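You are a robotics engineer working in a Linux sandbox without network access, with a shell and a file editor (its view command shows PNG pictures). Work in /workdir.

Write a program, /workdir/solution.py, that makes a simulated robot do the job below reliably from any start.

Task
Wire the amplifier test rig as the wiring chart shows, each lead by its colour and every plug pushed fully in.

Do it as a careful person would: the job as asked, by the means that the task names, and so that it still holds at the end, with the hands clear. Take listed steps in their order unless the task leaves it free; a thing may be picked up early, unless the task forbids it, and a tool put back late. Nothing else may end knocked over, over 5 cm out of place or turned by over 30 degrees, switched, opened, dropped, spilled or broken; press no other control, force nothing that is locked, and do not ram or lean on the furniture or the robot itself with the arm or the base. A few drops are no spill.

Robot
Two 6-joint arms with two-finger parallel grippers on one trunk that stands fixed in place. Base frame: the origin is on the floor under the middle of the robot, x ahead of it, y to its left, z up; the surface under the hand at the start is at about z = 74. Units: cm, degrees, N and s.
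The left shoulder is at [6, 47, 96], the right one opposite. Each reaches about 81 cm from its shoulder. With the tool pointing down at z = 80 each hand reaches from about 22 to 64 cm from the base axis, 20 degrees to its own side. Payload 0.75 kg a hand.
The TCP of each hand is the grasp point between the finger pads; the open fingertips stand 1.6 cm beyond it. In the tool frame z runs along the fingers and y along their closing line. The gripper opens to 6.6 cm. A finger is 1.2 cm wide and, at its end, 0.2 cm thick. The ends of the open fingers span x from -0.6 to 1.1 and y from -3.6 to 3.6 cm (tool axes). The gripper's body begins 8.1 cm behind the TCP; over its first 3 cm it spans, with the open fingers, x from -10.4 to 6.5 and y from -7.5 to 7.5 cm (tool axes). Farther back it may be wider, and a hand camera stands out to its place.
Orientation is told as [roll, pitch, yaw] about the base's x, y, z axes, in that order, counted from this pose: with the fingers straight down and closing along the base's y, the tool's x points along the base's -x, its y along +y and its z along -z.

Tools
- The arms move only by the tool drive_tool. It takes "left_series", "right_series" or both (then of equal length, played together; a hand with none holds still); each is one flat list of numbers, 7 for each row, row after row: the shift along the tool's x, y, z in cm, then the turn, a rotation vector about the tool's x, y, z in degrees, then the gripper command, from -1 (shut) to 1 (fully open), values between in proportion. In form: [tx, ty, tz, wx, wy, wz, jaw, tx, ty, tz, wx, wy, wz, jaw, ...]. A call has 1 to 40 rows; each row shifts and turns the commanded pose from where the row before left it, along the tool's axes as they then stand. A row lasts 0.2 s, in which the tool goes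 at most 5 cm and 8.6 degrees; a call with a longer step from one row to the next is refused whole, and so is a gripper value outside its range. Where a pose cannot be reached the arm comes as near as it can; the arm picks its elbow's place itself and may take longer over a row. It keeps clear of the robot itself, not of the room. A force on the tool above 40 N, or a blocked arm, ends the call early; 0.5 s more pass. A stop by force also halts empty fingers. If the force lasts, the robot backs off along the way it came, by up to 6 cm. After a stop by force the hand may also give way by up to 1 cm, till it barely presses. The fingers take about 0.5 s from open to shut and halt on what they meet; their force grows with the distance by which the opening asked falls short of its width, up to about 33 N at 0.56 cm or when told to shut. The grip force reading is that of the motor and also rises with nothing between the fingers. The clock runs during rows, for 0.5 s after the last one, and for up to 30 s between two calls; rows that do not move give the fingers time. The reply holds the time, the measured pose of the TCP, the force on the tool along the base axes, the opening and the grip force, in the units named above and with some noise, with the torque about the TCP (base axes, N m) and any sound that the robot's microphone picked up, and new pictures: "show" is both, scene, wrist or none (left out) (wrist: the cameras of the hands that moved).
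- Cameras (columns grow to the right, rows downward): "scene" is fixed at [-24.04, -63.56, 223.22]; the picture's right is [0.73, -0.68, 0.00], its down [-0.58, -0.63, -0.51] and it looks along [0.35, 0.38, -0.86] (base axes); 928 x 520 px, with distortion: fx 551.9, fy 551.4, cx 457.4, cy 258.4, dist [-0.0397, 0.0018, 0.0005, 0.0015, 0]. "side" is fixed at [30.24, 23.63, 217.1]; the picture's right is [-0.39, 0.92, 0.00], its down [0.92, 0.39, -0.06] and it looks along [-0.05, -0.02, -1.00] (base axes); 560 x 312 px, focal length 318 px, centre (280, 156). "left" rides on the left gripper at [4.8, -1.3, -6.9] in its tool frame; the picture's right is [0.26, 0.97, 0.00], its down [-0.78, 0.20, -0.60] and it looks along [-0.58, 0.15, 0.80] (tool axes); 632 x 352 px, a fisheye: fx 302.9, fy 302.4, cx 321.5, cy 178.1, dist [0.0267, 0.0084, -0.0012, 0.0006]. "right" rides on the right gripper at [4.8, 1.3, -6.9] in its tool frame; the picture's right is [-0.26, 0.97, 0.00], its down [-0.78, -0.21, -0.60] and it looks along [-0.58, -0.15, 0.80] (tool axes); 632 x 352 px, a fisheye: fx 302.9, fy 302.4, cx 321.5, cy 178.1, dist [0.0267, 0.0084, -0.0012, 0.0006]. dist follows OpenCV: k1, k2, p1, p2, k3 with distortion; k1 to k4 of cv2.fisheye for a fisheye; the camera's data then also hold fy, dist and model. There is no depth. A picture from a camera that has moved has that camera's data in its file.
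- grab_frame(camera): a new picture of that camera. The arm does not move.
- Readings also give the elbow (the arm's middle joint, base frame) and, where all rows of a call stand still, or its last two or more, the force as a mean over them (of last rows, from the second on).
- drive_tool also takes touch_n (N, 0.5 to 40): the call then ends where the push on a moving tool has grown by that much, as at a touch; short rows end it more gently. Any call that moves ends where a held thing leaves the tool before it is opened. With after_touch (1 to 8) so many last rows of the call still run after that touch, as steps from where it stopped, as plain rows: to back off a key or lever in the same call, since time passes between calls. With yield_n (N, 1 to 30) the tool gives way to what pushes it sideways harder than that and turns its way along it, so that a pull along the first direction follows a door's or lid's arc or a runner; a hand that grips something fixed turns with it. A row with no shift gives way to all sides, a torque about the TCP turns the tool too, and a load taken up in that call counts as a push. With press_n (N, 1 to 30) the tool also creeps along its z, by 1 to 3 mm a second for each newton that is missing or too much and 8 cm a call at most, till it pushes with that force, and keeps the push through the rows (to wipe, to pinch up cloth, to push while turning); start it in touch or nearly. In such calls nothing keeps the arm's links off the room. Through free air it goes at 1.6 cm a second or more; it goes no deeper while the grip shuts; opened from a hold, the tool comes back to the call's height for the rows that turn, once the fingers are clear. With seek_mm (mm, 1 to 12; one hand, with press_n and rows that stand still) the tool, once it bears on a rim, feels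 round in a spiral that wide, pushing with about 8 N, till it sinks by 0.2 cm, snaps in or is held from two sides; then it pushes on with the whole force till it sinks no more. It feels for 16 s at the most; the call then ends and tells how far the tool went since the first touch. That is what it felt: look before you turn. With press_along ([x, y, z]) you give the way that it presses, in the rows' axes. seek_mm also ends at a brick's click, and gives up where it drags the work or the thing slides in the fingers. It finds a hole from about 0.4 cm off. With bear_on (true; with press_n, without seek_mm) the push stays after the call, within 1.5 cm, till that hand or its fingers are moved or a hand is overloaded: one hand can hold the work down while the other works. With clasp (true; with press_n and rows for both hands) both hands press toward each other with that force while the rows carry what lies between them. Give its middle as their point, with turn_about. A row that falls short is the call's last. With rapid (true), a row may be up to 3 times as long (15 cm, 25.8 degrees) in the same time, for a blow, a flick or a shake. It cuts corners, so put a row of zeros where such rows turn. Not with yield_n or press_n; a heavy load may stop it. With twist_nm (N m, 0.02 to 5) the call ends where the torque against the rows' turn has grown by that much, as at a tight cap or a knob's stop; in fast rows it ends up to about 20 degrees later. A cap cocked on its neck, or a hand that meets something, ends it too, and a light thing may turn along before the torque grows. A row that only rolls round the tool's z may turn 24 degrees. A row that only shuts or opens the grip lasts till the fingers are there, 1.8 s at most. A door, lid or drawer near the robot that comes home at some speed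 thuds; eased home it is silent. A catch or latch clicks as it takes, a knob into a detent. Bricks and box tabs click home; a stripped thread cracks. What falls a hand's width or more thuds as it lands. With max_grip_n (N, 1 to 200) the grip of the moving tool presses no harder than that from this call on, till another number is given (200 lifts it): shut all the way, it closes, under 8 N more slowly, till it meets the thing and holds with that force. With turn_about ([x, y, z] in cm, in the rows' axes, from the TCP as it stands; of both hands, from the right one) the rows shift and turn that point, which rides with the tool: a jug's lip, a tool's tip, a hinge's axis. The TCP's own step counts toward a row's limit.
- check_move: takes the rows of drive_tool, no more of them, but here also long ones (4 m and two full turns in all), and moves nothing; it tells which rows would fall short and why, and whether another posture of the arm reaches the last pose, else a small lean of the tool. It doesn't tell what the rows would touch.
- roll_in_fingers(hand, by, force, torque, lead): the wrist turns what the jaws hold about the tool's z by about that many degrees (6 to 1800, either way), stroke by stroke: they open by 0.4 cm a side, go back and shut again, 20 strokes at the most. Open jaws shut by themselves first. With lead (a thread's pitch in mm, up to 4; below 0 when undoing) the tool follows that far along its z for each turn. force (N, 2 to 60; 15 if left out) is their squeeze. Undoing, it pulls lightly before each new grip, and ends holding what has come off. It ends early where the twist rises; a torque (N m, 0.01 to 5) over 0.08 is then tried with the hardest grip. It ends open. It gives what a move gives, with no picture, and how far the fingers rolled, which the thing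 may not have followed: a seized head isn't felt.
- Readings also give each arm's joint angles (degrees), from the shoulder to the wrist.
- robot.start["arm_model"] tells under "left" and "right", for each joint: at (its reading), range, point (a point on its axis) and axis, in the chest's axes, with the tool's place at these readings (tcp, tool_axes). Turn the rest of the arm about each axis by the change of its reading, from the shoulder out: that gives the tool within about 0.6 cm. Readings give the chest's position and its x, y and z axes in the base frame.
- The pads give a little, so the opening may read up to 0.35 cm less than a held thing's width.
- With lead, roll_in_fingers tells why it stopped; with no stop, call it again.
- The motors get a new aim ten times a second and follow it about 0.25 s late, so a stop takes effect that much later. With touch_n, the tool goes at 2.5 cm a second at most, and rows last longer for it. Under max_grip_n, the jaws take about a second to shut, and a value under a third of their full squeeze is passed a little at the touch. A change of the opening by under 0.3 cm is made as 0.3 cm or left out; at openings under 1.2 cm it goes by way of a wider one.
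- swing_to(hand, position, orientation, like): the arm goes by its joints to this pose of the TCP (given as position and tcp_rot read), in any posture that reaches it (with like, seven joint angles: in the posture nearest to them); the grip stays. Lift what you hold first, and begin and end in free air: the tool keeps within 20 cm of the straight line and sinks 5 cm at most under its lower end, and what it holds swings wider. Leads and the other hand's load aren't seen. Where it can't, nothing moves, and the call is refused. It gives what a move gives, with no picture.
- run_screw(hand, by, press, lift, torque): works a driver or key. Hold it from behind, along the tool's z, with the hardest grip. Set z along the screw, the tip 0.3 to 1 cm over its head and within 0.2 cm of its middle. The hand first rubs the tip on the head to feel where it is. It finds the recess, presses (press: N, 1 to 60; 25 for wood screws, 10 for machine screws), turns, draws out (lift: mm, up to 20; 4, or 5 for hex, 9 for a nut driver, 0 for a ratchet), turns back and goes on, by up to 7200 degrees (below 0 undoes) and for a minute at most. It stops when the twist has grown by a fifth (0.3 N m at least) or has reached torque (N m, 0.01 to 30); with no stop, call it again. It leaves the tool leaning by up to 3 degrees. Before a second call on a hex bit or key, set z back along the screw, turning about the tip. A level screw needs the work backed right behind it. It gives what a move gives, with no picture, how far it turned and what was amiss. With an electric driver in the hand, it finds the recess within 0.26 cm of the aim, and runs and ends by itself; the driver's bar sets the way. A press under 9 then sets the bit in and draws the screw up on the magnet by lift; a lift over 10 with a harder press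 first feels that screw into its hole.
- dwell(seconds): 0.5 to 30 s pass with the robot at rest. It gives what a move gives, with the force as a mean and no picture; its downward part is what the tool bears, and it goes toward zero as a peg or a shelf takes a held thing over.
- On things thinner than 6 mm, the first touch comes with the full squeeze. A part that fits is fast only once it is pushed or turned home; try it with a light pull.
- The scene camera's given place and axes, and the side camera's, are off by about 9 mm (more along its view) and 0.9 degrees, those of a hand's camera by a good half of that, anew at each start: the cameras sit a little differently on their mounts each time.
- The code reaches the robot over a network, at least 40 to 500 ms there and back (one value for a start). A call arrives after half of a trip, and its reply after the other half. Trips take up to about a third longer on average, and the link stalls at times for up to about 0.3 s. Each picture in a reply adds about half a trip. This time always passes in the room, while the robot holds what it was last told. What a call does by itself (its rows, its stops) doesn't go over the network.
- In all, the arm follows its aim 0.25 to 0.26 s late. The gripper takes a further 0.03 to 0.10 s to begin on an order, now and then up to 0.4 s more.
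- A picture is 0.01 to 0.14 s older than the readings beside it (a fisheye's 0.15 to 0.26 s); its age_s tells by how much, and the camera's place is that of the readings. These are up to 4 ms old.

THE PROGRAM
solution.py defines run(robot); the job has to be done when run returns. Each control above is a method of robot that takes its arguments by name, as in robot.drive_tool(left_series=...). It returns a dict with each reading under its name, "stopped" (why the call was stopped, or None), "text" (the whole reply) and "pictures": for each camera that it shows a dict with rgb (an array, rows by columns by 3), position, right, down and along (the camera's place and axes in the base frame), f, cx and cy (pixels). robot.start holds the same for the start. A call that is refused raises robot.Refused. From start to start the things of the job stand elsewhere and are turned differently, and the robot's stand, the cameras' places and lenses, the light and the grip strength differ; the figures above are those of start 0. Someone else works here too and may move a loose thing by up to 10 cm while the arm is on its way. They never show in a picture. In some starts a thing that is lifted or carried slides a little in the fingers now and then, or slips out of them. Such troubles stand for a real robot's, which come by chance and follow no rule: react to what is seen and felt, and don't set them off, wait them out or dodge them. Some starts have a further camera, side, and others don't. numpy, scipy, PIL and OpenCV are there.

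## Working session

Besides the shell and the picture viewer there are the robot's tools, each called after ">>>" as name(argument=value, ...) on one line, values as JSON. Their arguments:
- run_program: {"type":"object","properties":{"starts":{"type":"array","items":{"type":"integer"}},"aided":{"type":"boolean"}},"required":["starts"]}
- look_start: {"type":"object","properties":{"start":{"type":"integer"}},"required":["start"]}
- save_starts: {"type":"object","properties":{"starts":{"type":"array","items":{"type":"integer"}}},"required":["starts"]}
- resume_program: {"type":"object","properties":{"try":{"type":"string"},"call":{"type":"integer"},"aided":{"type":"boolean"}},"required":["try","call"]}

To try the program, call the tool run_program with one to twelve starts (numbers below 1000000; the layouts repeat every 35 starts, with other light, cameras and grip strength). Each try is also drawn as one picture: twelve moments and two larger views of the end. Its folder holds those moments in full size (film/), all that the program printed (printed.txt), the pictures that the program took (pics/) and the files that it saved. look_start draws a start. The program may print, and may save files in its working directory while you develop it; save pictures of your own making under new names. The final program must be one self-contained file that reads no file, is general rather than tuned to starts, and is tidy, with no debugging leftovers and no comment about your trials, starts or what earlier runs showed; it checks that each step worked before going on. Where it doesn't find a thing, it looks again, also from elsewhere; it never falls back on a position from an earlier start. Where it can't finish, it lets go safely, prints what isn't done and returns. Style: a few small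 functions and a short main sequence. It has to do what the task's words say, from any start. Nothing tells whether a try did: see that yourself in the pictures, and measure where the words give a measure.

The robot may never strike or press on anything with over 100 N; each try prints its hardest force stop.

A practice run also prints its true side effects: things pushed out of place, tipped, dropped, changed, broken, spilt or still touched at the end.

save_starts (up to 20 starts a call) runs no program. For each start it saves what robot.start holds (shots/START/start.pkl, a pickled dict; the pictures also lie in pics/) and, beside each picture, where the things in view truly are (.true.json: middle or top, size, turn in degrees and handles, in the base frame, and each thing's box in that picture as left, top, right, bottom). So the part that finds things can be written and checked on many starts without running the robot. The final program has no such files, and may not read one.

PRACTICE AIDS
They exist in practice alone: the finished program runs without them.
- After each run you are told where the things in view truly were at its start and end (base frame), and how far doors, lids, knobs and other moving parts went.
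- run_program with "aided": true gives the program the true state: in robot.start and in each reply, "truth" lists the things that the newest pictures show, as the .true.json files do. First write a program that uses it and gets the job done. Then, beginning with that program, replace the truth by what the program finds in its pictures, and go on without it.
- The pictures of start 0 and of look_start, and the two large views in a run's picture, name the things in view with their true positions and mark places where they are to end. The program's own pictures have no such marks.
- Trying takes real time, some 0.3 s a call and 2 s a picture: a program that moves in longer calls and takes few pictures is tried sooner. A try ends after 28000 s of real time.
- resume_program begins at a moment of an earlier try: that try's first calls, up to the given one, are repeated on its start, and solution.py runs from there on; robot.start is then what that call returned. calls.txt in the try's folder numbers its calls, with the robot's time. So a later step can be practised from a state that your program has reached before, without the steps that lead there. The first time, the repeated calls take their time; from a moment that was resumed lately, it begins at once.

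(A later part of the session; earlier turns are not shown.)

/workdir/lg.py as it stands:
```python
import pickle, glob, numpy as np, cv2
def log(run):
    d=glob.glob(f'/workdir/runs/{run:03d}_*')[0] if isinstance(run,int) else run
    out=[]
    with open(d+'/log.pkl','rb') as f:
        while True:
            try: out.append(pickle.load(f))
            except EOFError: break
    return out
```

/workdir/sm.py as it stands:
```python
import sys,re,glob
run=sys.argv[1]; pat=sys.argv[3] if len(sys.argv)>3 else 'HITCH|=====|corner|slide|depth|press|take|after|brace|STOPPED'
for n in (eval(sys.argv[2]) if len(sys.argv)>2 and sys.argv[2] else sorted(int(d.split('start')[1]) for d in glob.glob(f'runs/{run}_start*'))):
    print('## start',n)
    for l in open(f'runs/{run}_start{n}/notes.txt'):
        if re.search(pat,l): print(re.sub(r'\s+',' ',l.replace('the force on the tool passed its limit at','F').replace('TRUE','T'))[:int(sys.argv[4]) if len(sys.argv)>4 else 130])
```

```bash
cd /workdir && python sm.py 036 "[7,0,13]" "HITCH|=====|slide|depth|press|STOPPED|behind|after" 130
```

```text
## start 7
9 t31 slide miss [7.64 7.61] -7.96 
18 t48 slide miss [0.12 0.29] -7.97 
25 t63 ===== yellow COM [22.91 61.82 74.55] -64.45 T d[-0.22 0.37 0.05] yaw0 tilt90 
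49 t94 STOPPED stopped in row 4 (right hand): F 40 N (the readings are from after the stop); the commanded pose is now the me 
49 t94 HITCH the arm was stopped @ connect>plug_in>set_in>bear>drive 
61 t114 slide miss [-0.88 -0.21] -8.14 
68 t127 ===== yellow COM [29.11 25.33 74.55] -77.54 T d[-0.28 0.48 0.35] yaw-7 tilt73 
89 t159 depth COM 0 0 -4.16 False 87.48 [36.83 -8.2 ] 1.01 
97 t171 depth COM 0 0.35 -3.87 False 87.68 [36.88 -8.21] 1.14 
98 t173 press 23 False 0.06 F [-20. 2. -1.] [23. 9. 25.] 
99 t174 press 28 False 0.15 F [-23. -3. 0.] [23. 8. 22.] 
100 t175 press 32 False 0.17 F [-29. 4. -1.] [24. 8. 23.] 
101 t176 press 35 False 0.19 F [-26. -7. 0.] [23. 8. 22.] 
102 t177 press 37 False 0.20 F [-32. 2. -2.] [24. 9. 24.] 
108 t188 behind 0.00 [-4.6 -0.24 0.13] 
108 t188 HITCH the plug fell out @ connect>plug_in>grip_behind 
113 t196 slide miss [-2.92 -1.4 ] -8.76 
122 t212 slide miss [ 0.23 -0.45] -8.75 
137 t243 HITCH no loose yellow plug was found @ connect>fetch 
139 t248 slide miss [-1.48 -1.37] -9.16 
154 t279 HITCH no loose yellow plug was found @ connect>fetch 
156 t284 slide miss [-2.99 -2.5 ] -9.62 
162 t294 STOPPED stopped in row 7 (right hand): F 40 N (the readings are from after the stop); the commanded pose is now the me 
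162 t294 HITCH the arm was stopped @ connect>slide_rig>shove>move>drive 
166 t299 slide miss [-0.41 -1.36] -9.57 
181 t331 HITCH no loose yellow plug was found @ connect>fetch 
183 t336 slide miss [-1.53 -2.87] -10.02 
189 t347 STOPPED stopped in row 6 (right hand): F 40 N (the readings are from after the stop); the commanded pose is now the me 
189 t347 HITCH the arm was stopped @ connect>slide_rig>shove>move>drive 
193 t351 slide miss [-0.37 -2.01] -10.02 
199 t360 STOPPED stopped in row 6 (right hand): F 47 N (the readings are from after the stop); the commanded pose is now the me 
199 t360 HITCH the arm was stopped @ connect>slide_rig>shove>move>drive 
203 t365 slide miss [-0.43 -1.29] -10.10 
204 t367 HITCH a place is out of reach @ connect>brace>first_lean 
205 t369 slide miss [-0.37 -1.36] -10.10 
206 t371 HITCH a place is out of reach @ connect>brace>first_lean 
207 t373 slide miss [-0.4 -1.46] -10.08 
208 t374 HITCH a place is out of reach @ connect>brace>first_lean 
209 t376 slide miss [-0.4 -1.39] -10.04 
210 t378 HITCH a place is out of reach @ connect>brace>first_lean 
211 t380 slide miss [-0.41 -1.45] -10.07 
212 t382 HITCH a place is out of reach @ connect>brace>first_lean 
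213 t384 slide miss [-0.38 -1.45] -10.06 
220 t399 ===== red supply + [28.31 45.64 74.55] -90.42 T d[-0.31 0.3 0.05] yaw0 tilt90 
241 t431 depth supply + 0 0 -4.26 False 113.87 [36.74 -9.95] -0.68 
249 t442 depth supply + 0 0.35 -4.32 False 113.92 [ 36.82 -10.01] -0.56 
257 t454 depth supply + 0 -0.35 -3.72 False 113.53 [ 36.7 -10. ] -0.66 
258 t455 press 23 False 0.09 F [-22. 4. 2.] [21. 10. 22.] 
259 t456 press 28 False 0.17 F [-26. -2. 0.] [20. 11. 23.] 
260 t458 press 32 False 0.20 F [-28. 2. 1.] [22. 11. 22.] 
261 t458 press 35 False 0.22 F [-35. 6. -3.] [21. 10. 23.] 
262 t459 press 37 False 0.51 F [-31. 1. -3.] [23. 11. 20.] 
268 t469 behind 1.02 [-4.88 -0.14 0.13] 
269 t471 press 23 False 0.46 F [-15. -2. -1.] [16. 5. 23.] 
270 t472 press 28 False 0.55 F [-25. 2. 0.] [16. 6. 23.] 
271 t474 press 32 False 0.64 F [-25. 0. -0.] [18. 7. 22.] 
272 t474 press 35 False 0.68 F [-31. 2. -6.] [18. 8. 22.] 
273 t476 press 37 False 0.81 F [-33. 3. -7.] [18. 8. 22.] 
279 t485 behind 0.68 [-4.97 -0.1 -0.1 ] 
280 t487 press 23 True 0.26 F [-17. 0. -6.] [21. 10. 23.] 
284 t493 after supply + [ 37.09 -10.16 74. ] -0.27 T d[0.57 0.25 0.06] yaw-1 tilt90 
284 t493 slide miss [-0.74 -1.07] -10.16 
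293 t510 ===== red 10A [21.95 42.77 74.55] 118.05 T d[ 0.21 -0.42 0.05] yaw-0 tilt90 
320 t544 depth 10A 0 0 -3.26 False 93.13 [ 36.03 -10.4 ] -0.13 
321 t545 press 23 True 0.38 F [-18. -0. -2.] [19. 9. 24.] 
325 t552 after 10A [ 36.09 -10.49 74. ] 0.14 T d[0.66 0.2 0.06] yaw-1 tilt90 
325 t552 slide miss [-2. -1.83] -10.49 
334 t569 ===== black supply - [38.94 55.67 74.55] -124.43 T d[-0.31 -0.03 0.05] yaw-1 tilt90 
353 t601 STOPPED stopped in row 2 (right hand): F 40 N (the readings are from after the stop); the commanded pose is now the me 
353 t601 HITCH the arm was stopped @ connect>plug_in>set_in>bear>drive 
365 t621 slide miss [-2.76 -2.69] -10.91 
371 t632 STOPPED stopped in row 5 (right hand): F 40 N (the readings are from after the stop); the commanded pose is now the me 
371 t632 HITCH the arm was stopped @ connect>slide_rig>shove>move>drive 
## start 0
9 t31 slide miss [12.22 11.78] 7.03 
18 t52 slide miss [0.55 0.28] 7.13 
25 t67 ===== yellow COM [25.36 75.43 74.55] -66.07 T d[-0.27 0.04 0.05] yaw0 tilt90 
46 t102 depth COM 0 0 -4.01 False 117.33 [39.33 7.19] -0.30 
54 t115 depth COM 0 0.35 -4.46 False 117.11 [39.35 7.17] -0.32 
62 t128 depth COM 0 -0.35 -3.97 False 117.23 [39.33 7.2 ] -0.18 
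70 t141 depth COM 0.35 0 -4.21 False 117.95 [39.31 7.18] -0.35 
78 t154 depth COM -0.35 0 -4.06 False 116.66 [39.27 7.2 ] -0.43 
78 t154 HITCH the plug does not go in @ connect>plug_in>set_in 
88 t180 slide miss [ 0.04 -0.63] 6.76 
95 t194 ===== yellow COM [30.66 40.61 74.55] -31.45 T d[-0.07 0.2 0.05] yaw0 tilt90 
116 t225 depth COM 0 0 -3.49 False 113.29 [38.6 6.81] -0.54 
117 t227 press 23 False 0.09 F [-22. 4. -3.] [22. 9. 26.] 
118 t228 press 28 False 0.22 F [-22. 2. -4.] [22. 9. 26.] 
119 t230 press 32 True 0.62 F [-23. 1. -7.] [21. 9. 26.] 
123 t237 after COM [38.58 6.72 74. ] -0.55 T d[0.18 0.19 0.16] yaw1 tilt90 
123 t237 slide miss [-0.05 -0.71] 6.72 
126 t242 ===== yellow DC + [24.77 40.14 74.55] 55.74 T d[0.2 0.08 0.05] yaw0 tilt90 
149 t275 depth DC + 0 0 -3.55 False 95.14 [38.48 6.86] -0.74 
150 t277 press 23 False 0.23 F [-22. 4. -4.] [13. 1. 26.] 
151 t279 press 28 False 0.39 F [-30. 8. -3.] [13. 4. 25.] 
152 t280 press 32 False 0.69 F [-31. 6. -5.] [17. 4. 24.] 
153 t281 STOPPED stopped in row 3 (left hand): F 40 N (the readings are from after the stop); the commanded pose is now the mea 
153 t281 HITCH the arm was stopped @ connect>plug_in>press_home>bear>drive 
159 t294 behind 1.02 [-4.5 -0.18 0.29] 
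163 t300 after DC + [38.51 6.72 74. ] -0.65 T d[0.12 0.22 0.06] yaw1 tilt90 
163 t300 slide miss [-0.06 -0.85] 6.72 
167 t307 ===== red supply + [39.91 61.78 74.55] -76.64 T d[-0.24 -0.06 0.05] yaw-1 tilt90 
187 t341 depth supply + 0 0 -3.22 False 135.19 [38.5 6.77] -0.91 
188 t343 press 23 True 0.26 F [-20. 6. -5.] [16. 7. 17.] 
192 t349 after supply + [38.57 6.6 74. ] -0.53 T d[0.07 0.28 0.06] yaw-0 tilt90 
192 t349 slide miss [-0.07 -0.71] 6.60 
195 t354 ===== red 10A [32.47 61.32 74.55] 47.81 T d[0.32 0.21 0.05] yaw-179 tilt89 
215 t387 depth 10A 0 0 -3.48 False 118.96 [38.51 6.77] -0.81 
216 t389 press 23 False 0.08 F [-22. 2. -2.] [20. 10. 17.] 
217 t390 press 28 False 0.17 F [-28. 6. -2.] [20. 11. 16.] 
218 t391 press 32 False 0.57 F [-27. 5. -12.] [17. 7. 21.] 
219 t393 press 35 False 0.70 F [-35. 5. -8.] [20. 11. 15.] 
220 t394 press 37 False 1.22 F [-31. 6. -14.] [22. 10. 15.] 
226 t405 behind 1.02 [-4.69 0.08 0.11] 
227 t407 press 23 False 0.08 F [-22. 2. -2.] [19. 9. 16.] 
228 t408 press 28 False 0.13 F [-23. -0. -0.] [19. 9. 15.] 
229 t409 press 32 False 0.17 F [-31. 1. -2.] [20. 10. 16.] 
230 t410 press 35 False 0.68 F [-28. 4. -10.] [19. 8. 15.] 
231 t412 press 37 False 1.31 F [-22. 2. -15.] [20. 8. 14.] 
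237 t422 behind 0.58 [-5.06 0.05 -0.11] 
238 t425 press 23 False 0.12 F [-23. 3. -4.] [16. 4. 16.] 
239 t426 press 28 True 0.25 F [-26. 5. -5.] [16. 5. 16.] 
243 t434 after 10A [39.65 6.69 74. ] -4.05 T d[0.06 0.19 0.06] yaw-180 tilt89 
243 t434 slide miss [ 3.16 -1.79] 6.69 
254 t454 slide miss [ 0.18 -2.27] 6.55 
263 t468 slide miss [ 0.49 -0.15] 6.43 
270 t483 ===== black supply - [29.7 57.51 74.55] -74.49 T d[-0.18 -0.02 0.05] yaw-180 tilt90 
291 t518 depth supply - 0 0 -3.40 False 137.36 [39.09 6.47] -0.46 
292 t519 press 23 False 0.11 F [-22. 3. -7.] [21. 8. 25.] 
293 t521 press 28 False 0.26 F [-23. 3. -3.] [21. 9. 25.] 
294 t522 press 32 False 0.45 F [-24. 4. -13.] [22. 8. 27.] 
295 t523 press 35 False 0.79 F [-26. 4. -14.] [21. 10. 23.] 
296 t525 press 37 False 1.37 F [-22. 5. -16.] [21. 9. 22.] 
302 t536 behind 1.02 [-4.62 0.03 0.17] 
303 t538 press 23 False 0.10 F [-16. -0. -1.] [17. 6. 23.] 
304 t539 press 28 False 0.15 F [-24. 2. -0.] [18. 5. 22.] 
305 t540 press 32 False 0.33 F [-30. 5. -8.] [18. 7. 22.] 
306 t542 press 35 False 0.45 F [-28. 4. -2.] [17. 4. 28.] 
307 t543 press 37 False 1.06 F [-25. 5. -17.] [20. 6. 22.] 
313 t554 behind 0.58 [-5.02 0.11 -0.05] 
314 t556 press 23 False 0.15 F [-23. 2. -3.] [17. 6. 22.] 
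315 t558 press 28 False 0.22 F [-29. 3. -8.] [16. 5. 24.] 
316 t559 press 32 False 0.68 F [-26. 5. -15.] [18. 7. 22.] 
317 t560 press 35 False 1.12 F [-26. 4. -16.] [20. 7. 21.] 
318 t562 press 37 False 1.75 F [-25. 5. -15.] [22. 8. 23.] 
319 t564 STOPPED stopped in row 3 (right hand): F 40 N (the readings are from after the stop); the commanded pose is now the me 
319 t564 HITCH the arm was stopped @ connect>plug_in>grip_behind>bear>drive 
323 t570 STOPPED stopped in row 12 (left hand): F 40 N (the readings are from after the stop); the commanded pose is now the me 
323 t570 HITCH the arm was stopped @ connect>put_down>go>move>drive 
330 t581 HITCH the rig is not in sight @ connect>locate_rig>sight_rig 
330 t581 HITCH the rig is not in sight @ connect>locate_rig>sight_rig 
331 t584 HITCH the rig is not in sight @ connect>locate_rig>sight_rig 
331 t584 HITCH the rig is not in sight @ connect>locate_rig>sight_rig 
332 t587 HITCH the rig is not in sight @ connect>locate_rig>sight_rig 
332 t587 HITCH the rig is not in sight @ connect>locate_rig>sight_rig 
333 t591 HITCH the rig is not in sight @ connect>locate_rig>sight_rig 
333 t591 HITCH the rig is not in sight @ connect>locate_rig>sight_rig 
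333 t591 HITCH the rig is lost from sight @ connect>locate_rig 
333 t591 slide miss [ 2.48 -0.64] 6.51 
342 t608 HITCH the rig is not in sight @ connect>slide_rig>locate_rig>sight_rig 
342 t608 HITCH the rig is not in sight @ connect>slide_rig>locate_rig>sight_rig 
## start 13
9 t32 slide miss [11.89 12.11] -2.83 
18 t53 slide miss [-0.51 -0.22] -3.18 
24 t66 STOPPED stopped in row 8 (right hand): F 40 N (the readings are from after the stop); the commanded pose is now the me 
24 t66 HITCH the arm was stopped @ connect>brace>bear>drive 
28 t72 slide miss [-0.9 -0.54] -3.51 
34 t85 STOPPED stopped in row 10 (right hand): F 40 N (the readings are from after the stop); the commanded pose is now the m 
34 t85 HITCH the arm was stopped @ connect>brace>bear>drive 
38 t92 slide miss [-0.92 -0.56] -3.45 
43 t102 STOPPED stopped in row 7 (right hand): F 40 N (the readings are from after the stop); the commanded pose is now the me 
43 t102 HITCH the arm was stopped @ connect>brace>go>move>drive 
47 t109 slide miss [-0.95 -0.67] -3.50 
53 t121 STOPPED stopped in row 5 (right hand): F 40 N (the readings are from after the stop); the commanded pose is now the me 
53 t121 HITCH the arm was stopped @ connect>brace>bear>drive 
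57 t128 slide miss [-1.09 -0.76] -3.62 
63 t140 STOPPED stopped in row 3 (right hand): F 40 N (the readings are from after the stop); the commanded pose is now the me 
63 t140 HITCH the arm was stopped @ connect>brace>bear>drive 
67 t146 slide miss [-1.06 -0.79] -3.59 
77 t167 ===== yellow DC + [27.57 58.65 74.55] -67.91 T d[0.07 0.37 0.05] yaw-0 tilt90 
98 t205 depth DC + 0 0 -3.29 False 80.07 [37.8 -3.43] 0.02 
99 t207 press 23 False 0.25 F [-14. -7. -3.] [12. -0. 26.] 
100 t209 press 28 False 0.43 F [-27. 10. -5.] [13. 2. 25.] 
101 t210 press 32 True 0.49 F [-26. 3. -5.] [11. -1. 27.] 
102 t213 STOPPED stopped in row 10 (right hand): F 40 N (the readings are from after the stop); the commanded pose is now the m 
102 t213 HITCH the arm was stopped @ connect>plug_in>let_go>bear>drive 
105 t218 after DC + [37.86 -3.56 74. ] 0.24 T d[0.37 0.11 0.16] yaw-0 tilt90 
105 t218 slide miss [-1.27 -0.98] -3.56 
114 t234 STOPPED stopped in row 4 (right hand): F 40 N (the readings are from after the stop); the commanded pose is now the me 
114 t234 HITCH the arm was stopped @ connect>brace>bear>drive 
118 t241 slide miss [-1.18 -1. ] -3.61 
124 t252 STOPPED stopped in row 3 (right hand): F 40 N (the readings are from after the stop); the commanded pose is now the me 
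124 t252 HITCH the arm was stopped @ connect>brace>bear>drive 
128 t259 slide miss [-1.2 -0.98] -3.68 
134 t271 STOPPED stopped in row 9 (right hand): F 40 N (the readings are from after the stop); the commanded pose is now the me 
134 t271 HITCH the arm was stopped @ connect>brace>bear>drive 
138 t278 slide miss [-1.4 -1.22] -3.79 
145 t294 ===== red supply + [40.02 51.59 74.55] -101.52 T d[-0.24 0.09 0.05] yaw-1 tilt90 
165 t332 depth supply + 0 0 -3.24 False 124.07 [37.27 -3.75] 0.35 
166 t333 press 23 False 0.16 F [-17. -1. -3.] [11. 2. 24.] 
167 t335 press 28 False 0.37 F [-21. 3. -4.] [23. 10. 25.] 
168 t336 press 32 True 0.54 F [-26. 1. -6.] [24. 11. 24.] 
172 t343 after supply + [37.39 -3.82 74. ] 0.47 T d[0.23 0.01 0.06] yaw-0 tilt89 
172 t343 slide miss [-1.88 -1.31] -3.82 
180 t361 ===== red 10A [33.11 43.37 74.55] 50.67 T d[ 0.39 -0.04 0.05] yaw179 tilt90 
200 t395 depth 10A 0 0 -3.62 False 108.31 [36.16 -4.18] 0.37 
201 t397 press 23 False 0.39 F [-13. 0. -5.] [10. 0. 26.] 
202 t398 press 28 False 0.61 F [-23. 4. -6.] [12. 3. 23.] 
203 t400 press 32 False 0.64 F [-26. 1. -7.] [13. 4. 25.] 
204 t401 press 35 False 0.71 F [-32. 7. -8.] [12. 3. 25.] 
205 t402 press 37 False 0.73 F [-34. 7. -8.] [15. 4. 25.] 
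211 t414 behind 0.62 [-4.97 -0.18 0.12] 
212 t416 press 23 True 0.18 F [-19. 4. -1.] [ 5. -3. 23.] 
216 t424 after 10A [36.28 -4.26 74. ] 0.61 T d[ 0.31 -0.02 0.06] yaw-180 tilt90 
216 t424 slide miss [-3.08 -2.33] -4.26 
223 t438 STOPPED stopped in row 5 (right hand): F 40 N (the readings are from after the stop); the commanded pose is now the me 
223 t438 HITCH the arm was stopped @ connect>slide_rig>shove>move>drive 
227 t443 slide miss [-1.73 -1.94] -4.87 
234 t460 ===== black supply - [48.23 60.57 74.55] -92.96 T d[-0.09 0.35 0.05] yaw4 tilt90 
253 t496 STOPPED stopped in row 3 (right hand): F 40 N (the readings are from after the stop); the commanded pose is now the me 
253 t496 HITCH the arm was stopped @ connect>plug_in>set_in>bear>drive 
265 t518 slide miss [-1.66 -2.02] -4.80 
271 t530 STOPPED stopped in row 5 (right hand): F 40 N (the readings are from after the stop); the commanded pose is now the me 
271 t530 HITCH the arm was stopped @ connect>slide_rig>shove>move>drive 
275 t536 slide miss [-0.27 -1.19] -4.76 
281 t548 STOPPED stopped in row 3 (right hand): F 40 N (the readings are from after the stop); the commanded pose is now the me 
281 t548 HITCH the arm was stopped @ connect>brace>bear>drive 
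285 t555 slide miss [-0.31 -1.31] -4.82 
291 t566 STOPPED stopped in row 5 (right hand): F 40 N (the readings are from after the stop); the commanded pose is now the me 
291 t566 HITCH the arm was stopped @ connect>brace>bear>drive 
295 t572 slide miss [-0.45 -1.43] -4.87 
301 t584 STOPPED stopped in row 5 (right hand): F 40 N (the readings are from after the stop); the commanded pose is now the me 
301 t584 HITCH the arm was stopped @ connect>brace>bear>drive 
```

```bash
cd /workdir && ls runs | tr '\n' ' '; echo; head -c 600 runs/036_start13/calls.txt; echo; grep -l -E "press_n|seek_mm|rapid" runs/*/calls.txt runs/*/*.py 2>/dev/null; ls runs/036_start13; du -sh runs
```

```text
003_start0 004_start0 005_start0 006_start0 007_start0 008_start0 009_start0 010_start0 011_start0 012_start0 013_start0 014_start0 015_start0 016_start0 017_start0 018_start0 019_start1 019_start10 019_start14 019_start19 019_start23 019_start33 019_start34 019_start7 020_start0 021_start0 022_start0 023_start7 024_start0 024_start13 024_start20 024_start28 024_start33 024_start34 024_start7 024_start9 025_start0 025_start33 025_start34 025_start7 026_start33 026_start34 026_start7 027_start7 028_start7 029_start0 029_start13 029_start20 029_start33 029_start34 029_start7 030_start0 030_start13 030_start20 030_start33 030_start34 030_start7 031_start0 032_start0 032_start33 032_start34 032_start7 033_start34 034_start0 034_start13 034_start33 034_start7 035_start0 036_start0 036_start13 036_start33 036_start7 
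1 0.9 s swing_to
2 1.9 s swing_to
3 4.4 s drive_tool
4 7.6 s drive_tool
5 15.8 s drive_tool
6 20.4 s drive_tool
7 24.1 s drive_tool
8 28.1 s drive_tool
9 32.2 s drive_tool
10 35.3 s drive_tool
11 38.1 s drive_tool
12 39.5 s drive_tool
13 40.7 s drive_tool
14 42.7 s drive_tool
15 47.5 s drive_tool
16 48.9 s drive_tool
17 50.3 s drive_tool
18 52.7 s drive_tool
19 55.8 s drive_tool
20 58.6 s drive_tool
21 60.2 s drive_tool
22 61.6 s drive_tool
23 63.6 s drive_tool
24 65.8 s drive_tool
25 67.4 s drive_tool
26 68.3 s swing_to
27 69.3 s swing_to
28 72.5 s drive_tool
29 75.8 s drive_tool
30 77.0 s dr
runs/005_start0/solution.py
runs/007_start0/solution.py
runs/008_start0/solution.py
runs/014_start0/solution.py
runs/015_start0/solution.py
calls.txt
film
film.png
log.pkl
notes.txt
pics
printed.txt
solution.py
times.txt
2.4G	runs
```

```bash
cd /workdir && sed -n '/^19 /,/^67 /p' runs/036_start13/notes.txt | grep -E "move r|bear|STOP|brace" | cut -c1-230 | sed 's/  */ /g' | head -50
```

```text
20 t59 move r [ 48.7 -4.3 86.4 33.3 -14. -8.8] err [-0.39 0.12 -0.6 -0.85 0.31 0.18] w 0.00 F [-12. -10. 1.] lag [ 0.3 0.3 0.7 -0.7 -0.3 0.8] v 4 
21 t60 move r [ 50.6 -0.3 82.2 33.2 -14.1 -9. ] err [-0.21 0.1 -0.77 -0.95 0.28 0.02] w 0.00 F [-13. -13. 2.] lag [ 0.1 0.8 0.1 -0.9 -0. 1. ] v 2 
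22 t62 move r [ 51. 0.7 79.9 34.2 -14.1 -9.3] err [ 0.24 0.14 -0.33 0.06 0.1 -0.09] w 0.00 F [ 0. -2. 5.] lag [-0.3 0.8 -0.5 -0.5 0.5 0.4] v 1.50 
23 t64 move r [ 50.7 0.3 79.9 34.6 -14.6 -10.2] err [ 0.64 -0.28 -0.33 0.38 -0.43 -0.89] w 0.00 F [ 29. 21. -10.] lag [-0.8 3.1 -0.5 -0.2 -0.7 0.3] v 0.50 
24 t66 STOPPED stopped in row 8 (right hand): the force on the tool passed its limit at 40 N (the readings are from after the stop); the commanded pose is now the me
24 t66 HITCH the arm was stopped @ connect>brace>bear>drive
25 t67 move r [ 51.1 0.4 88.1 35.4 -15.4 -10.5] err [ 0.36 0.13 1.07 0.35 -0.76 0.02] w 0.00 F [ 0. -0. -7.] lag [-0.1 2.1 -0.5 -0.1 0.4 0. ] v 4 
30 t77 move r [ 48.7 -2.5 86.4 33.5 -13.7 -9.4] err [-0.01 -0.03 -0.58 -0.53 0.55 -0.42] w 0.00 F [15. 13. -4.] lag [ 0.3 3.2 -0.6 -1.3 0.5 1.4] v 4 
31 t79 move r [ 50.3 1.2 82.3 33.5 -13.8 -8.8] err [-0.17 -0.28 -0.68 -0.55 0.46 0.16] w 0.00 F [-14. -14. 3.] lag [-0.3 0.2 1.2 0.7 -0.4 -0.8] v 2 
32 t80 move r [ 50.7 2.2 80. 33.7 -14.3 -9.1] err [ 0.24 -0.34 -0.23 -0.45 -0.06 -0.04] w 0.00 F [-10. -12. 7.] lag [-0.5 0.1 0.6 -0. 0.4 -0.4] v 1.50 
33 t82 move r [ 50.6 2.1 80.2 34.4 -15.5 -9.3] err [ 0.88 -0.45 0.02 0.05 -1.29 -0.05] w 0.00 F [30. 22. -7.] lag [-1. 2.7 -0.4 -0.7 -0.6 -1.1] v 0.50 
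34 t85 STOPPED stopped in row 10 (right hand): the force on the tool passed its limit at 40 N (the readings are from after the stop); the commanded pose is now the m
34 t85 HITCH the arm was stopped @ connect>brace>bear>drive
35 t87 move r [ 50.8 1.8 88. 34.8 -16.3 -9.2] err [ 0.16 -0.08 0.99 0.22 -0.6 0.11] w 0.00 F [ 3. 2. -7.] lag [-0.1 1.7 0.5 0.2 0.1 -0.4] v 4 
40 t97 move r [ 48.5 -2.6 86.2 33.7 -13.5 -9.3] err [-0.21 -0.14 -0.82 -0.3 0.76 -0.23] w 0.00 F [15. 14. -5.] lag [ 0.2 2.9 0.2 -0.1 0. 0.3] v 4 
41 t98 move r [ 50.2 1.3 82.2 33.6 -13.8 -8.9] err [-0.21 -0.24 -0.8 -0.54 0.45 0.06] w 0.00 F [-14. -14. 3.] lag [-0.3 0.3 1.2 0.6 -0.6 -0.5] v 2 
42 t100 move r [ 50.6 2.4 79.9 33.4 -14.2 -9. ] err [ 0.21 -0.21 -0.29 -0.73 0.14 -0.08] w 0.00 F [-11. -14. 6.] lag [-0.4 0.5 -0.2 -0.6 1.1 0.4] v 1.50 
43 t102 STOPPED stopped in row 7 (right hand): the force on the tool passed its limit at 40 N (the readings are from after the stop); the commanded pose is now the me
43 t102 HITCH the arm was stopped @ connect>brace>go>move>drive
44 t104 move r [ 50.8 2.1 88.2 34.9 -16.2 -9. ] err [ 0.17 -0.03 1.16 0.41 -0.82 0.07] w 0.00 F [14. 14. -4.] lag [-0.1 1.5 0.6 0.2 -0.1 -0.3] v 4 
49 t114 move r [ 48.4 -2.6 85.9 33.7 -13.5 -9.4] err [-0.2 -0.14 -1.09 -0.38 0.77 -0.27] w 0.00 F [13. 12. -5.] lag [ 0.3 3.2 0.2 -0.1 -0.2 0.2] v 4 
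50 t116 move r [ 50.2 1.4 82.2 33.3 -14. -8.9] err [-0.11 -0.13 -0.77 -0.85 0.37 0.12] w 0.00 F [-15. -13. 2.] lag [-0.2 0.7 0.4 -0.1 -0. 0. ] v 2 
51 t117 move r [ 50.6 2.3 80.1 34.2 -14.3 -9.5] err [ 0.3 -0.23 -0.13 0.04 -0.11 -0.22] w 0.00 F [-10. -14. 6.] lag [-0.6 0.1 0.6 -0.3 0.1 -0.3] v 1.50 
52 t119 move r [ 50.4 2.1 80.2 34.6 -15.5 -9.4] err [ 0.8 -0.4 0.04 0.15 -1.31 -0.04] w 0.00 F [31. 24. -8.] lag [-0.9 2.6 -0.3 -0.5 -0.8 -1.4] v 0.50 
53 t121 STOPPED stopped in row 5 (right hand): the force on the tool passed its limit at 40 N (the readings are from after the stop); the commanded pose is now the me
53 t121 HITCH the arm was stopped @ connect>brace>bear>drive
54 t123 move r [ 50.5 2. 88. 35. -16.4 -9.4] err [-0.05 -0.02 1.01 0.23 -0.71 0.03] w 0.00 F [ 1. -0. -8.] lag [ 0.1 1.4 1.1 -0.1 -0.3 0. ] v 4 
59 t133 move r [ 48.4 -2.7 86.2 33.7 -13.6 -9.3] err [-0.14 -0.14 -0.75 -0.4 0.67 -0.21] w 0.00 F [16. 13. -5.] lag [ 0.2 2.9 -0. -0.4 0.2 0.4] v 4 
60 t134 move r [ 50.1 1. 82.4 33.6 -13.8 -8.8] err [-0.08 -0.36 -0.58 -0.54 0.47 0.21] w 0.00 F [-14. -13. 2.] lag [-0.5 0.2 1.1 0.8 -0.2 -1. ] v 2 
61 t136 move r [ 50.5 2. 80. 33.8 -14.4 -9.4] err [ 0.25 -0.39 -0.21 -0.44 -0.16 -0.28] w 0.00 F [-10. -13. 7.] lag [-0.5 -0.1 0.9 -0.4 0.2 -0. ] v 1.50 
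62 t138 move r [ 50.4 2. 80.2 34.3 -15.4 -9.3] err [ 0.88 -0.42 -0.02 -0.03 -1.18 -0.04] w 0.00 F [28. 21. -7.] lag [-1. 2.9 -0.7 -0.8 -0.4 -1. ] v 0.50 
63 t140 STOPPED stopped in row 3 (right hand): the force on the tool passed its limit at 40 N (the readings are from after the stop); the commanded pose is now the me
63 t140 HITCH the arm was stopped @ connect>brace>bear>drive
64 t141 move r [ 50.4 2. 88. 35.1 -16.2 -9.3] err [-0.09 0.11 0.98 0.42 -0.63 0.19] w 0.00 F [-0. 0. -7.] lag [ 0.2 1.5 0.9 0.3 -0.3 -0.3] v 4 
```

```bash
cd /workdir && python - <<'E'
import numpy as np,glob
for d in sorted(glob.glob('runs/03[46]_start*'))+sorted(glob.glob('runs/024_start*'))[:3]+sorted(glob.glob('runs/030_start*'))[:2]:
    try: t=np.loadtxt(d+'/times.txt')
    except Exception: continue
    t=t[t[:,2]>0]; c=np.cumsum(t[:,1])
    print(d[5:],' '.join(f"{(t[m,1].sum()-2*t[m,3].sum())/t[m,2].sum():.1f}" for a in range(0,int(c[-1]),250) if (m:=(c>=a)&(c<a+250)).any()))
E
ps aux --sort=-%cpu | head -5; nproc; uptime
```

```text
034_start0 1.5 7.3 4.7 9.3 5.4 3.1 2.1
034_start13 2.1 7.7 5.2 3.5 3.1
034_start33 2.3 7.0 11.8 12.8 10.9 6.6 5.0
034_start7 4.2 4.9 4.9 3.0
036_start0 2.5 3.1 2.3 2.8 6.0 11.5 13.2 6.1 6.3 13.1 13.6 14.6 37.3 51.3 24.5 2.2
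036_start13 3.2 1.9 2.9 2.8 6.9 8.5 9.4 6.1 5.3 5.3 7.4
036_start33 2.3 2.6 2.6 6.5 14.1 16.2 7.0 8.5 10.7 6.4 7.5 8.5 7.0 7.2 7.4 6.8 7.6 6.9 8.6 7.4 8.2 10.2 7.2 6.7 9.7 7.0 5.9 3.3 4.5
036_start7 2.5 3.0 4.0 3.9 11.1 8.8 9.9 6.7 8.9 10.2 12.3 11.4 12.2 9.9 11.4 10.9 9.2 10.0 10.7
024_start0 2.7 3.1 3.7 2.6 2.0
024_start13 3.1 4.6 3.0 2.5 1.7 1.3
024_start20 3.1 4.3 3.6 2.1 2.1 1.9
030_start0 4.0 49.6 40.9 2.6
030_start13 4.5 51.9 46.6 9.0
USER       PID %CPU %MEM    VSZ   RSS TTY      STAT START   TIME COMMAND
root         1  0.2  0.3  65992 13700 ?        S<Ll Dec27   1:40 /process_api --firecracker-init --addr 0.0.0.0:2024 --max-ws-buffer-size 32768 --block-local-connections --log-vsock-port 5002 --control-vsock-port 5001 --listen-vsock-port 2024 --tcp-readiness-only --auth-required
root      8314  0.1  0.0      0     0 ?        I    06:35   0:02 [kdamond.0]
root      7731  0.0  0.0      0     0 ?        I    04:12   0:02 [kworker/1:0-virtio_vsock]
2
 07:01:31 up  9:47,  0 users,  load average: 0.01, 0.01, 0.00
```

```bash
cd /workdir && grep -n -A14 "def grip_behind" src_old4/60_leads.py; grep -n -B3 -A6 -E "press_n|seek_mm" runs/015_start0/solution.py | tail -40; tail -12 runs/015_start0/printed.txt | cut -c1-250
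```

```text
188:def grip_behind(arm, plug):
189-    """Move the grip from the body to the tail of a half-set plug, so that the fingers bear on its shoulder."""
190-    with suppress(Hitch):
191-        arm.go(arm.tool, push=(0, 0, 0))
192-    arm.set_jaws(1.9)
193-    arm.go(plug @ pose((-2.1, 0, 0)) @ arm.grip, speed=.5)
194-    arm.set_jaws(0)
195-
196-
197-def plug_in(bench, arm, socket):
198-    """Take the held plug to its socket, press it home and let go."""
199-    carry(bench, arm, socket)
200-    set_in(bench, arm, socket)
201-    plug, way = arm.tool @ inv(arm.grip), bench.rig[:3, 0]
202-    if not press_home(arm, way):
    [51.11 11.34 78.45] [ 14.9 -14.5  -5.8] 2.62 ([53.0, 11.1, 78.3], -95.0, 90) [64.09, -10.23, 81.06] [22.2, 12.4, 2.8] stops so far: 2, the hardest at 40 N | stopped in row 2 (left hand): the force on the tool passed its limit at 40 N (the reading
left t 86.4 cmd [51.11 11.34 78.45] err [-0.14  0.08 -0.12] rerr [ 0.   0.1 -0.3] F [ 15.1 -15.5  -5.8] w 2.66 None
left t 88.1 cmd [50.11 11.34 83.45] err [ 0.06 -0.02 -0.13] rerr [-0.  -0.  -0.1] F [ 13.4 -11.7  -5.2] w 2.66 None
left t 91.8 cmd [53.5 13.  83. ] err [-0.09 -0.19  1.96] rerr [-1.1 -1.4 -0.3] F [-19.6  10.8   0.4] w 6.59 None
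([53.0, 11.1, 78.3], -95.0, 90)
```

```bash
cd /workdir && python sm.py 036 "[0,7]" "take|lifted|before|lined|depth|close" 190 | head -60; cat pv.py
```

```text
## start 0
28 t73 close yellow (0, -15, 0) [25.26 75.71 74.55] -66.64 moved [-0.1 0.28 0. 0. 0. -0.57] T d[0.02 0.04 0.05] yaw1 tilt90 
33 t80 take 1.02 table 73.79 held-plug [-0.18 -0.08 -0.21 0. 0. -0.56] T d[-0.01 -0.06 0.26] yaw-1 tilt90 
34 t81 lifted 1.02 T d[-0.1 -0.08 0.26] yaw-1 tilt91 
42 t97 lined [ 0.03 -0.13 0.14 -0.01 -0.36 -0.16] 
42 t97 before [-4.86 -0.13 0.13] T d[0.36 0.06 0.09] yaw-0 tilt98 
46 t102 depth COM 0 0 -4.01 False 117.33 [39.33 7.19] -0.30 
50 t109 lined [-0.02 -0.16 -0.08 -0.43 -0.16 0.36] 
50 t109 before [-4.91 -0.18 0.27] T d[0.36 0.08 0.14] yaw-1 tilt94 
54 t115 depth COM 0 0.35 -4.46 False 117.11 [39.35 7.17] -0.32 
58 t122 lined [-0.05 -0.08 0.03 -0.24 0.1 -0.07] 
58 t122 before [-4.95 -0.08 -0.32] T d[0.27 0.11 0.16] yaw0 tilt97 
62 t128 depth COM 0 -0.35 -3.97 False 117.23 [39.33 7.2 ] -0.18 
66 t135 lined [-0.05 -0.01 0.02 0. 0.12 0.37] 
66 t135 before [-4.95 0.34 0.02] T d[0.23 0.06 0.13] yaw-0 tilt102 
70 t141 depth COM 0.35 0 -4.21 False 117.95 [39.31 7.18] -0.35 
74 t148 lined [ 0.05 -0.07 -0.01 0.03 0.12 0.06] 
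74 t148 before [-4.86 -0.42 -0.01] T d[0.21 0.04 0.25] yaw0 tilt110 
78 t154 depth COM -0.35 0 -4.06 False 116.66 [39.27 7.2 ] -0.43 
98 t198 close yellow (0, -8, 0) [30.49 40.75 74.55] -31.93 moved [-0.17 0.15 0. 0. 0. -0.49] T d[0.15 0.18 0.05] yaw1 tilt90 
103 t205 take 1.06 table 73.91 held-plug [-0.09 -0.15 -0.09 0. 0. -0.21] T d[0.17 0.14 0.14] yaw0 tilt90 
104 t206 lifted 1.06 T d[0.19 0.13 0.14] yaw0 tilt90 
112 t219 lined [ 0.01 0.02 0.03 0.21 -0.16 -0.54] 
112 t219 before [-4.89 0.03 0.03] T d[0.33 0.08 0.2 ] yaw0 tilt91 
116 t225 depth COM 0 0 -3.49 False 113.29 [38.6 6.81] -0.54 
131 t247 close yellow (0, -2, 0) [24.66 40.24 74.55] 55.12 moved [-0.12 0.09 0. 0. 0. -0.61] T d[ 0.19 -0.05 0.05] yaw1 tilt90 
136 t254 take 1.02 table 73.91 held-plug [-0.27 0.19 -0.09 0. 0. 0.17] T d[ 0.1 -0.08 0.14] yaw1 tilt90 
137 t256 lifted 1.02 T d[ 0.16 -0.03 0.08] yaw-0 tilt90 
145 t269 lined [-0.04 -0.03 0.05 -0.16 0.13 -0.17] 
145 t269 before [-4.94 -0.03 0.05] T d[0.4 0.07 0.17] yaw1 tilt90 
149 t275 depth DC + 0 0 -3.55 False 95.14 [38.48 6.86] -0.74 
169 t312 close red (0, -15, 0) [39.76 61.89 74.55] -78.91 moved [-0.15 0.11 0. 0. 0. -2.27] T d[-0.11 0.13 0.05] yaw1 tilt90 
174 t319 take 1.02 table 73.87 held-plug [-0.01 -0. -0.13 0. 0. -0.07] T d[-0.11 0.14 0.18] yaw-0 tilt90 
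175 t321 lifted 1.02 T d[-0.05 0.09 0.14] yaw0 tilt90 
183 t335 lined [-0.08 0.01 -0.02 0.08 -0.11 -0.14] 
183 t335 before [-4.98 0.01 -0.02] T d[0.29 0.04 0.07] yaw-0 tilt91 
187 t341 depth supply + 0 0 -3.22 False 135.19 [38.5 6.77] -0.91 
197 t359 close red (0, -8, 0) [32.38 61.46 74.55] 47.29 moved [-0.09 0.14 0. 0. 0. -0.52] T d[0.28 0.07 0.05] yaw-178 tilt89 
202 t366 take 1.02 table 73.84 held-plug [-0.08 0.07 -0.16 0. 0. 0.11] T d[0.29 0.1 0.21] yaw-179 tilt89 
203 t367 lifted 1.02 T d[0.3 0.08 0.17] yaw-180 tilt88 
211 t381 lined [-0.13 0.05 0.04 0.02 0.12 -0.24] 
211 t381 before [-5.03 0.06 0.04] T d[0.42 0.11 0.1 ] yaw-180 tilt89 
215 t387 depth 10A 0 0 -3.48 False 118.96 [38.51 6.77] -0.81 
273 t489 close black (0, -15, 0) [29.53 57.59 74.55] -74.86 moved [-0.17 0.07 0. 0. 0. -0.37] T d[-0.07 0.14 0.05] yaw-179 tilt90 
278 t496 take 1.02 table 73.90 held-plug [ 0.16 0.04 -0.1 0. 0. 0.29] T d[-0.04 0.06 0.15] yaw-179 tilt90 
279 t498 lifted 1.02 T d[-0.04 0.05 0.05] yaw180 tilt90 
287 t512 lined [ 0. 0.07 0.05 -0.17 0.16 0.03] 
287 t512 before [-4.9 0.06 0.05] T d[0.23 0.04 0.08] yaw-180 tilt91 
291 t518 depth supply - 0 0 -3.40 False 137.36 [39.09 6.47] -0.46 
## start 7
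32 t68 close yellow (0, -15, -10) [22.77 61.87 74.55] -63.92 moved [-0.14 0.05 0. 0. 0. 0.53] T d[-0.11 0.46 0.05] yaw-0 tilt90 
37 t74 take 1.05 table 74.07 held-plug [-0.15 -0.07 0.07 -4.41 8.98 0.16] T d[-0.11 0.4 0.05] yaw-0 tilt90 
38 t76 lifted 1.05 T d[-0.12 0.45 -0.03] yaw-0 tilt90 
46 t90 lined [ 0.2 0.05 0. 0.24 -0.19 -0.11] 
46 t90 before [-4.69 0.06 -0. ] T d[0.74 0.14 0.15] yaw-0 tilt90 
71 t132 close yellow (0, -15, 0) [28.98 25.47 74.55] -76.42 moved [-0.14 0.14 0. 0. 0. 1.11] T d[-0.1 0.55 0.35] yaw-9 tilt73 
76 t138 take 1.08 table 73.99 held-plug [ 0.02 0.01 -0.01 0. 0. 0.47] T d[-0.07 0.61 0.36] yaw-9 tilt73 
77 t140 lifted 1.08 T d[-0.12 0.7 0.37] yaw-9 tilt73 
85 t153 lined [-0.17 -0.13 0.07 -0.01 -0.37 -0.16] 
85 t153 before [-5.06 -0.13 0.07] T d[0.66 0.2 0.48] yaw-9 tilt74 
"""pv.py RUN 'start:call start:call ...' [cols] [scale]: hand pictures, turned upright"""
from lg import *; from mont import *
import sys
ims=[];lab=[];C={}
k=float(sys.argv[4]) if len(sys.argv)>4 else 1
for it in sys.argv[2].split():
    n,i=map(int,it.split(':'))
    if n not in C: C={n:log(f'runs/{sys.argv[1]}_start{n}')}
    for s,p in C[n][i][2].get('pictures',{}).items():
        a=p['rgb'][...,::-1] if s in('scene','side') else p['rgb'][::-1,::-1,::-1]
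        ims.append(cv2.resize(np.clip((a/255.)**.75*255,0,255).astype(np.uint8),None,fx=k,fy=k,interpolation=cv2.INTER_AREA)); lab.append(f'{n}:{i} {s}')
mont(ims,int(sys.argv[3]) if len(sys.argv)>3 else 2,'v/a.png',lab)
```

```bash
cd /workdir && python pv.py 036 "0:38 0:46 0:70 0:108 0:116 7:81 7:89 7:97" 2 1
```

```text
(no output)
```

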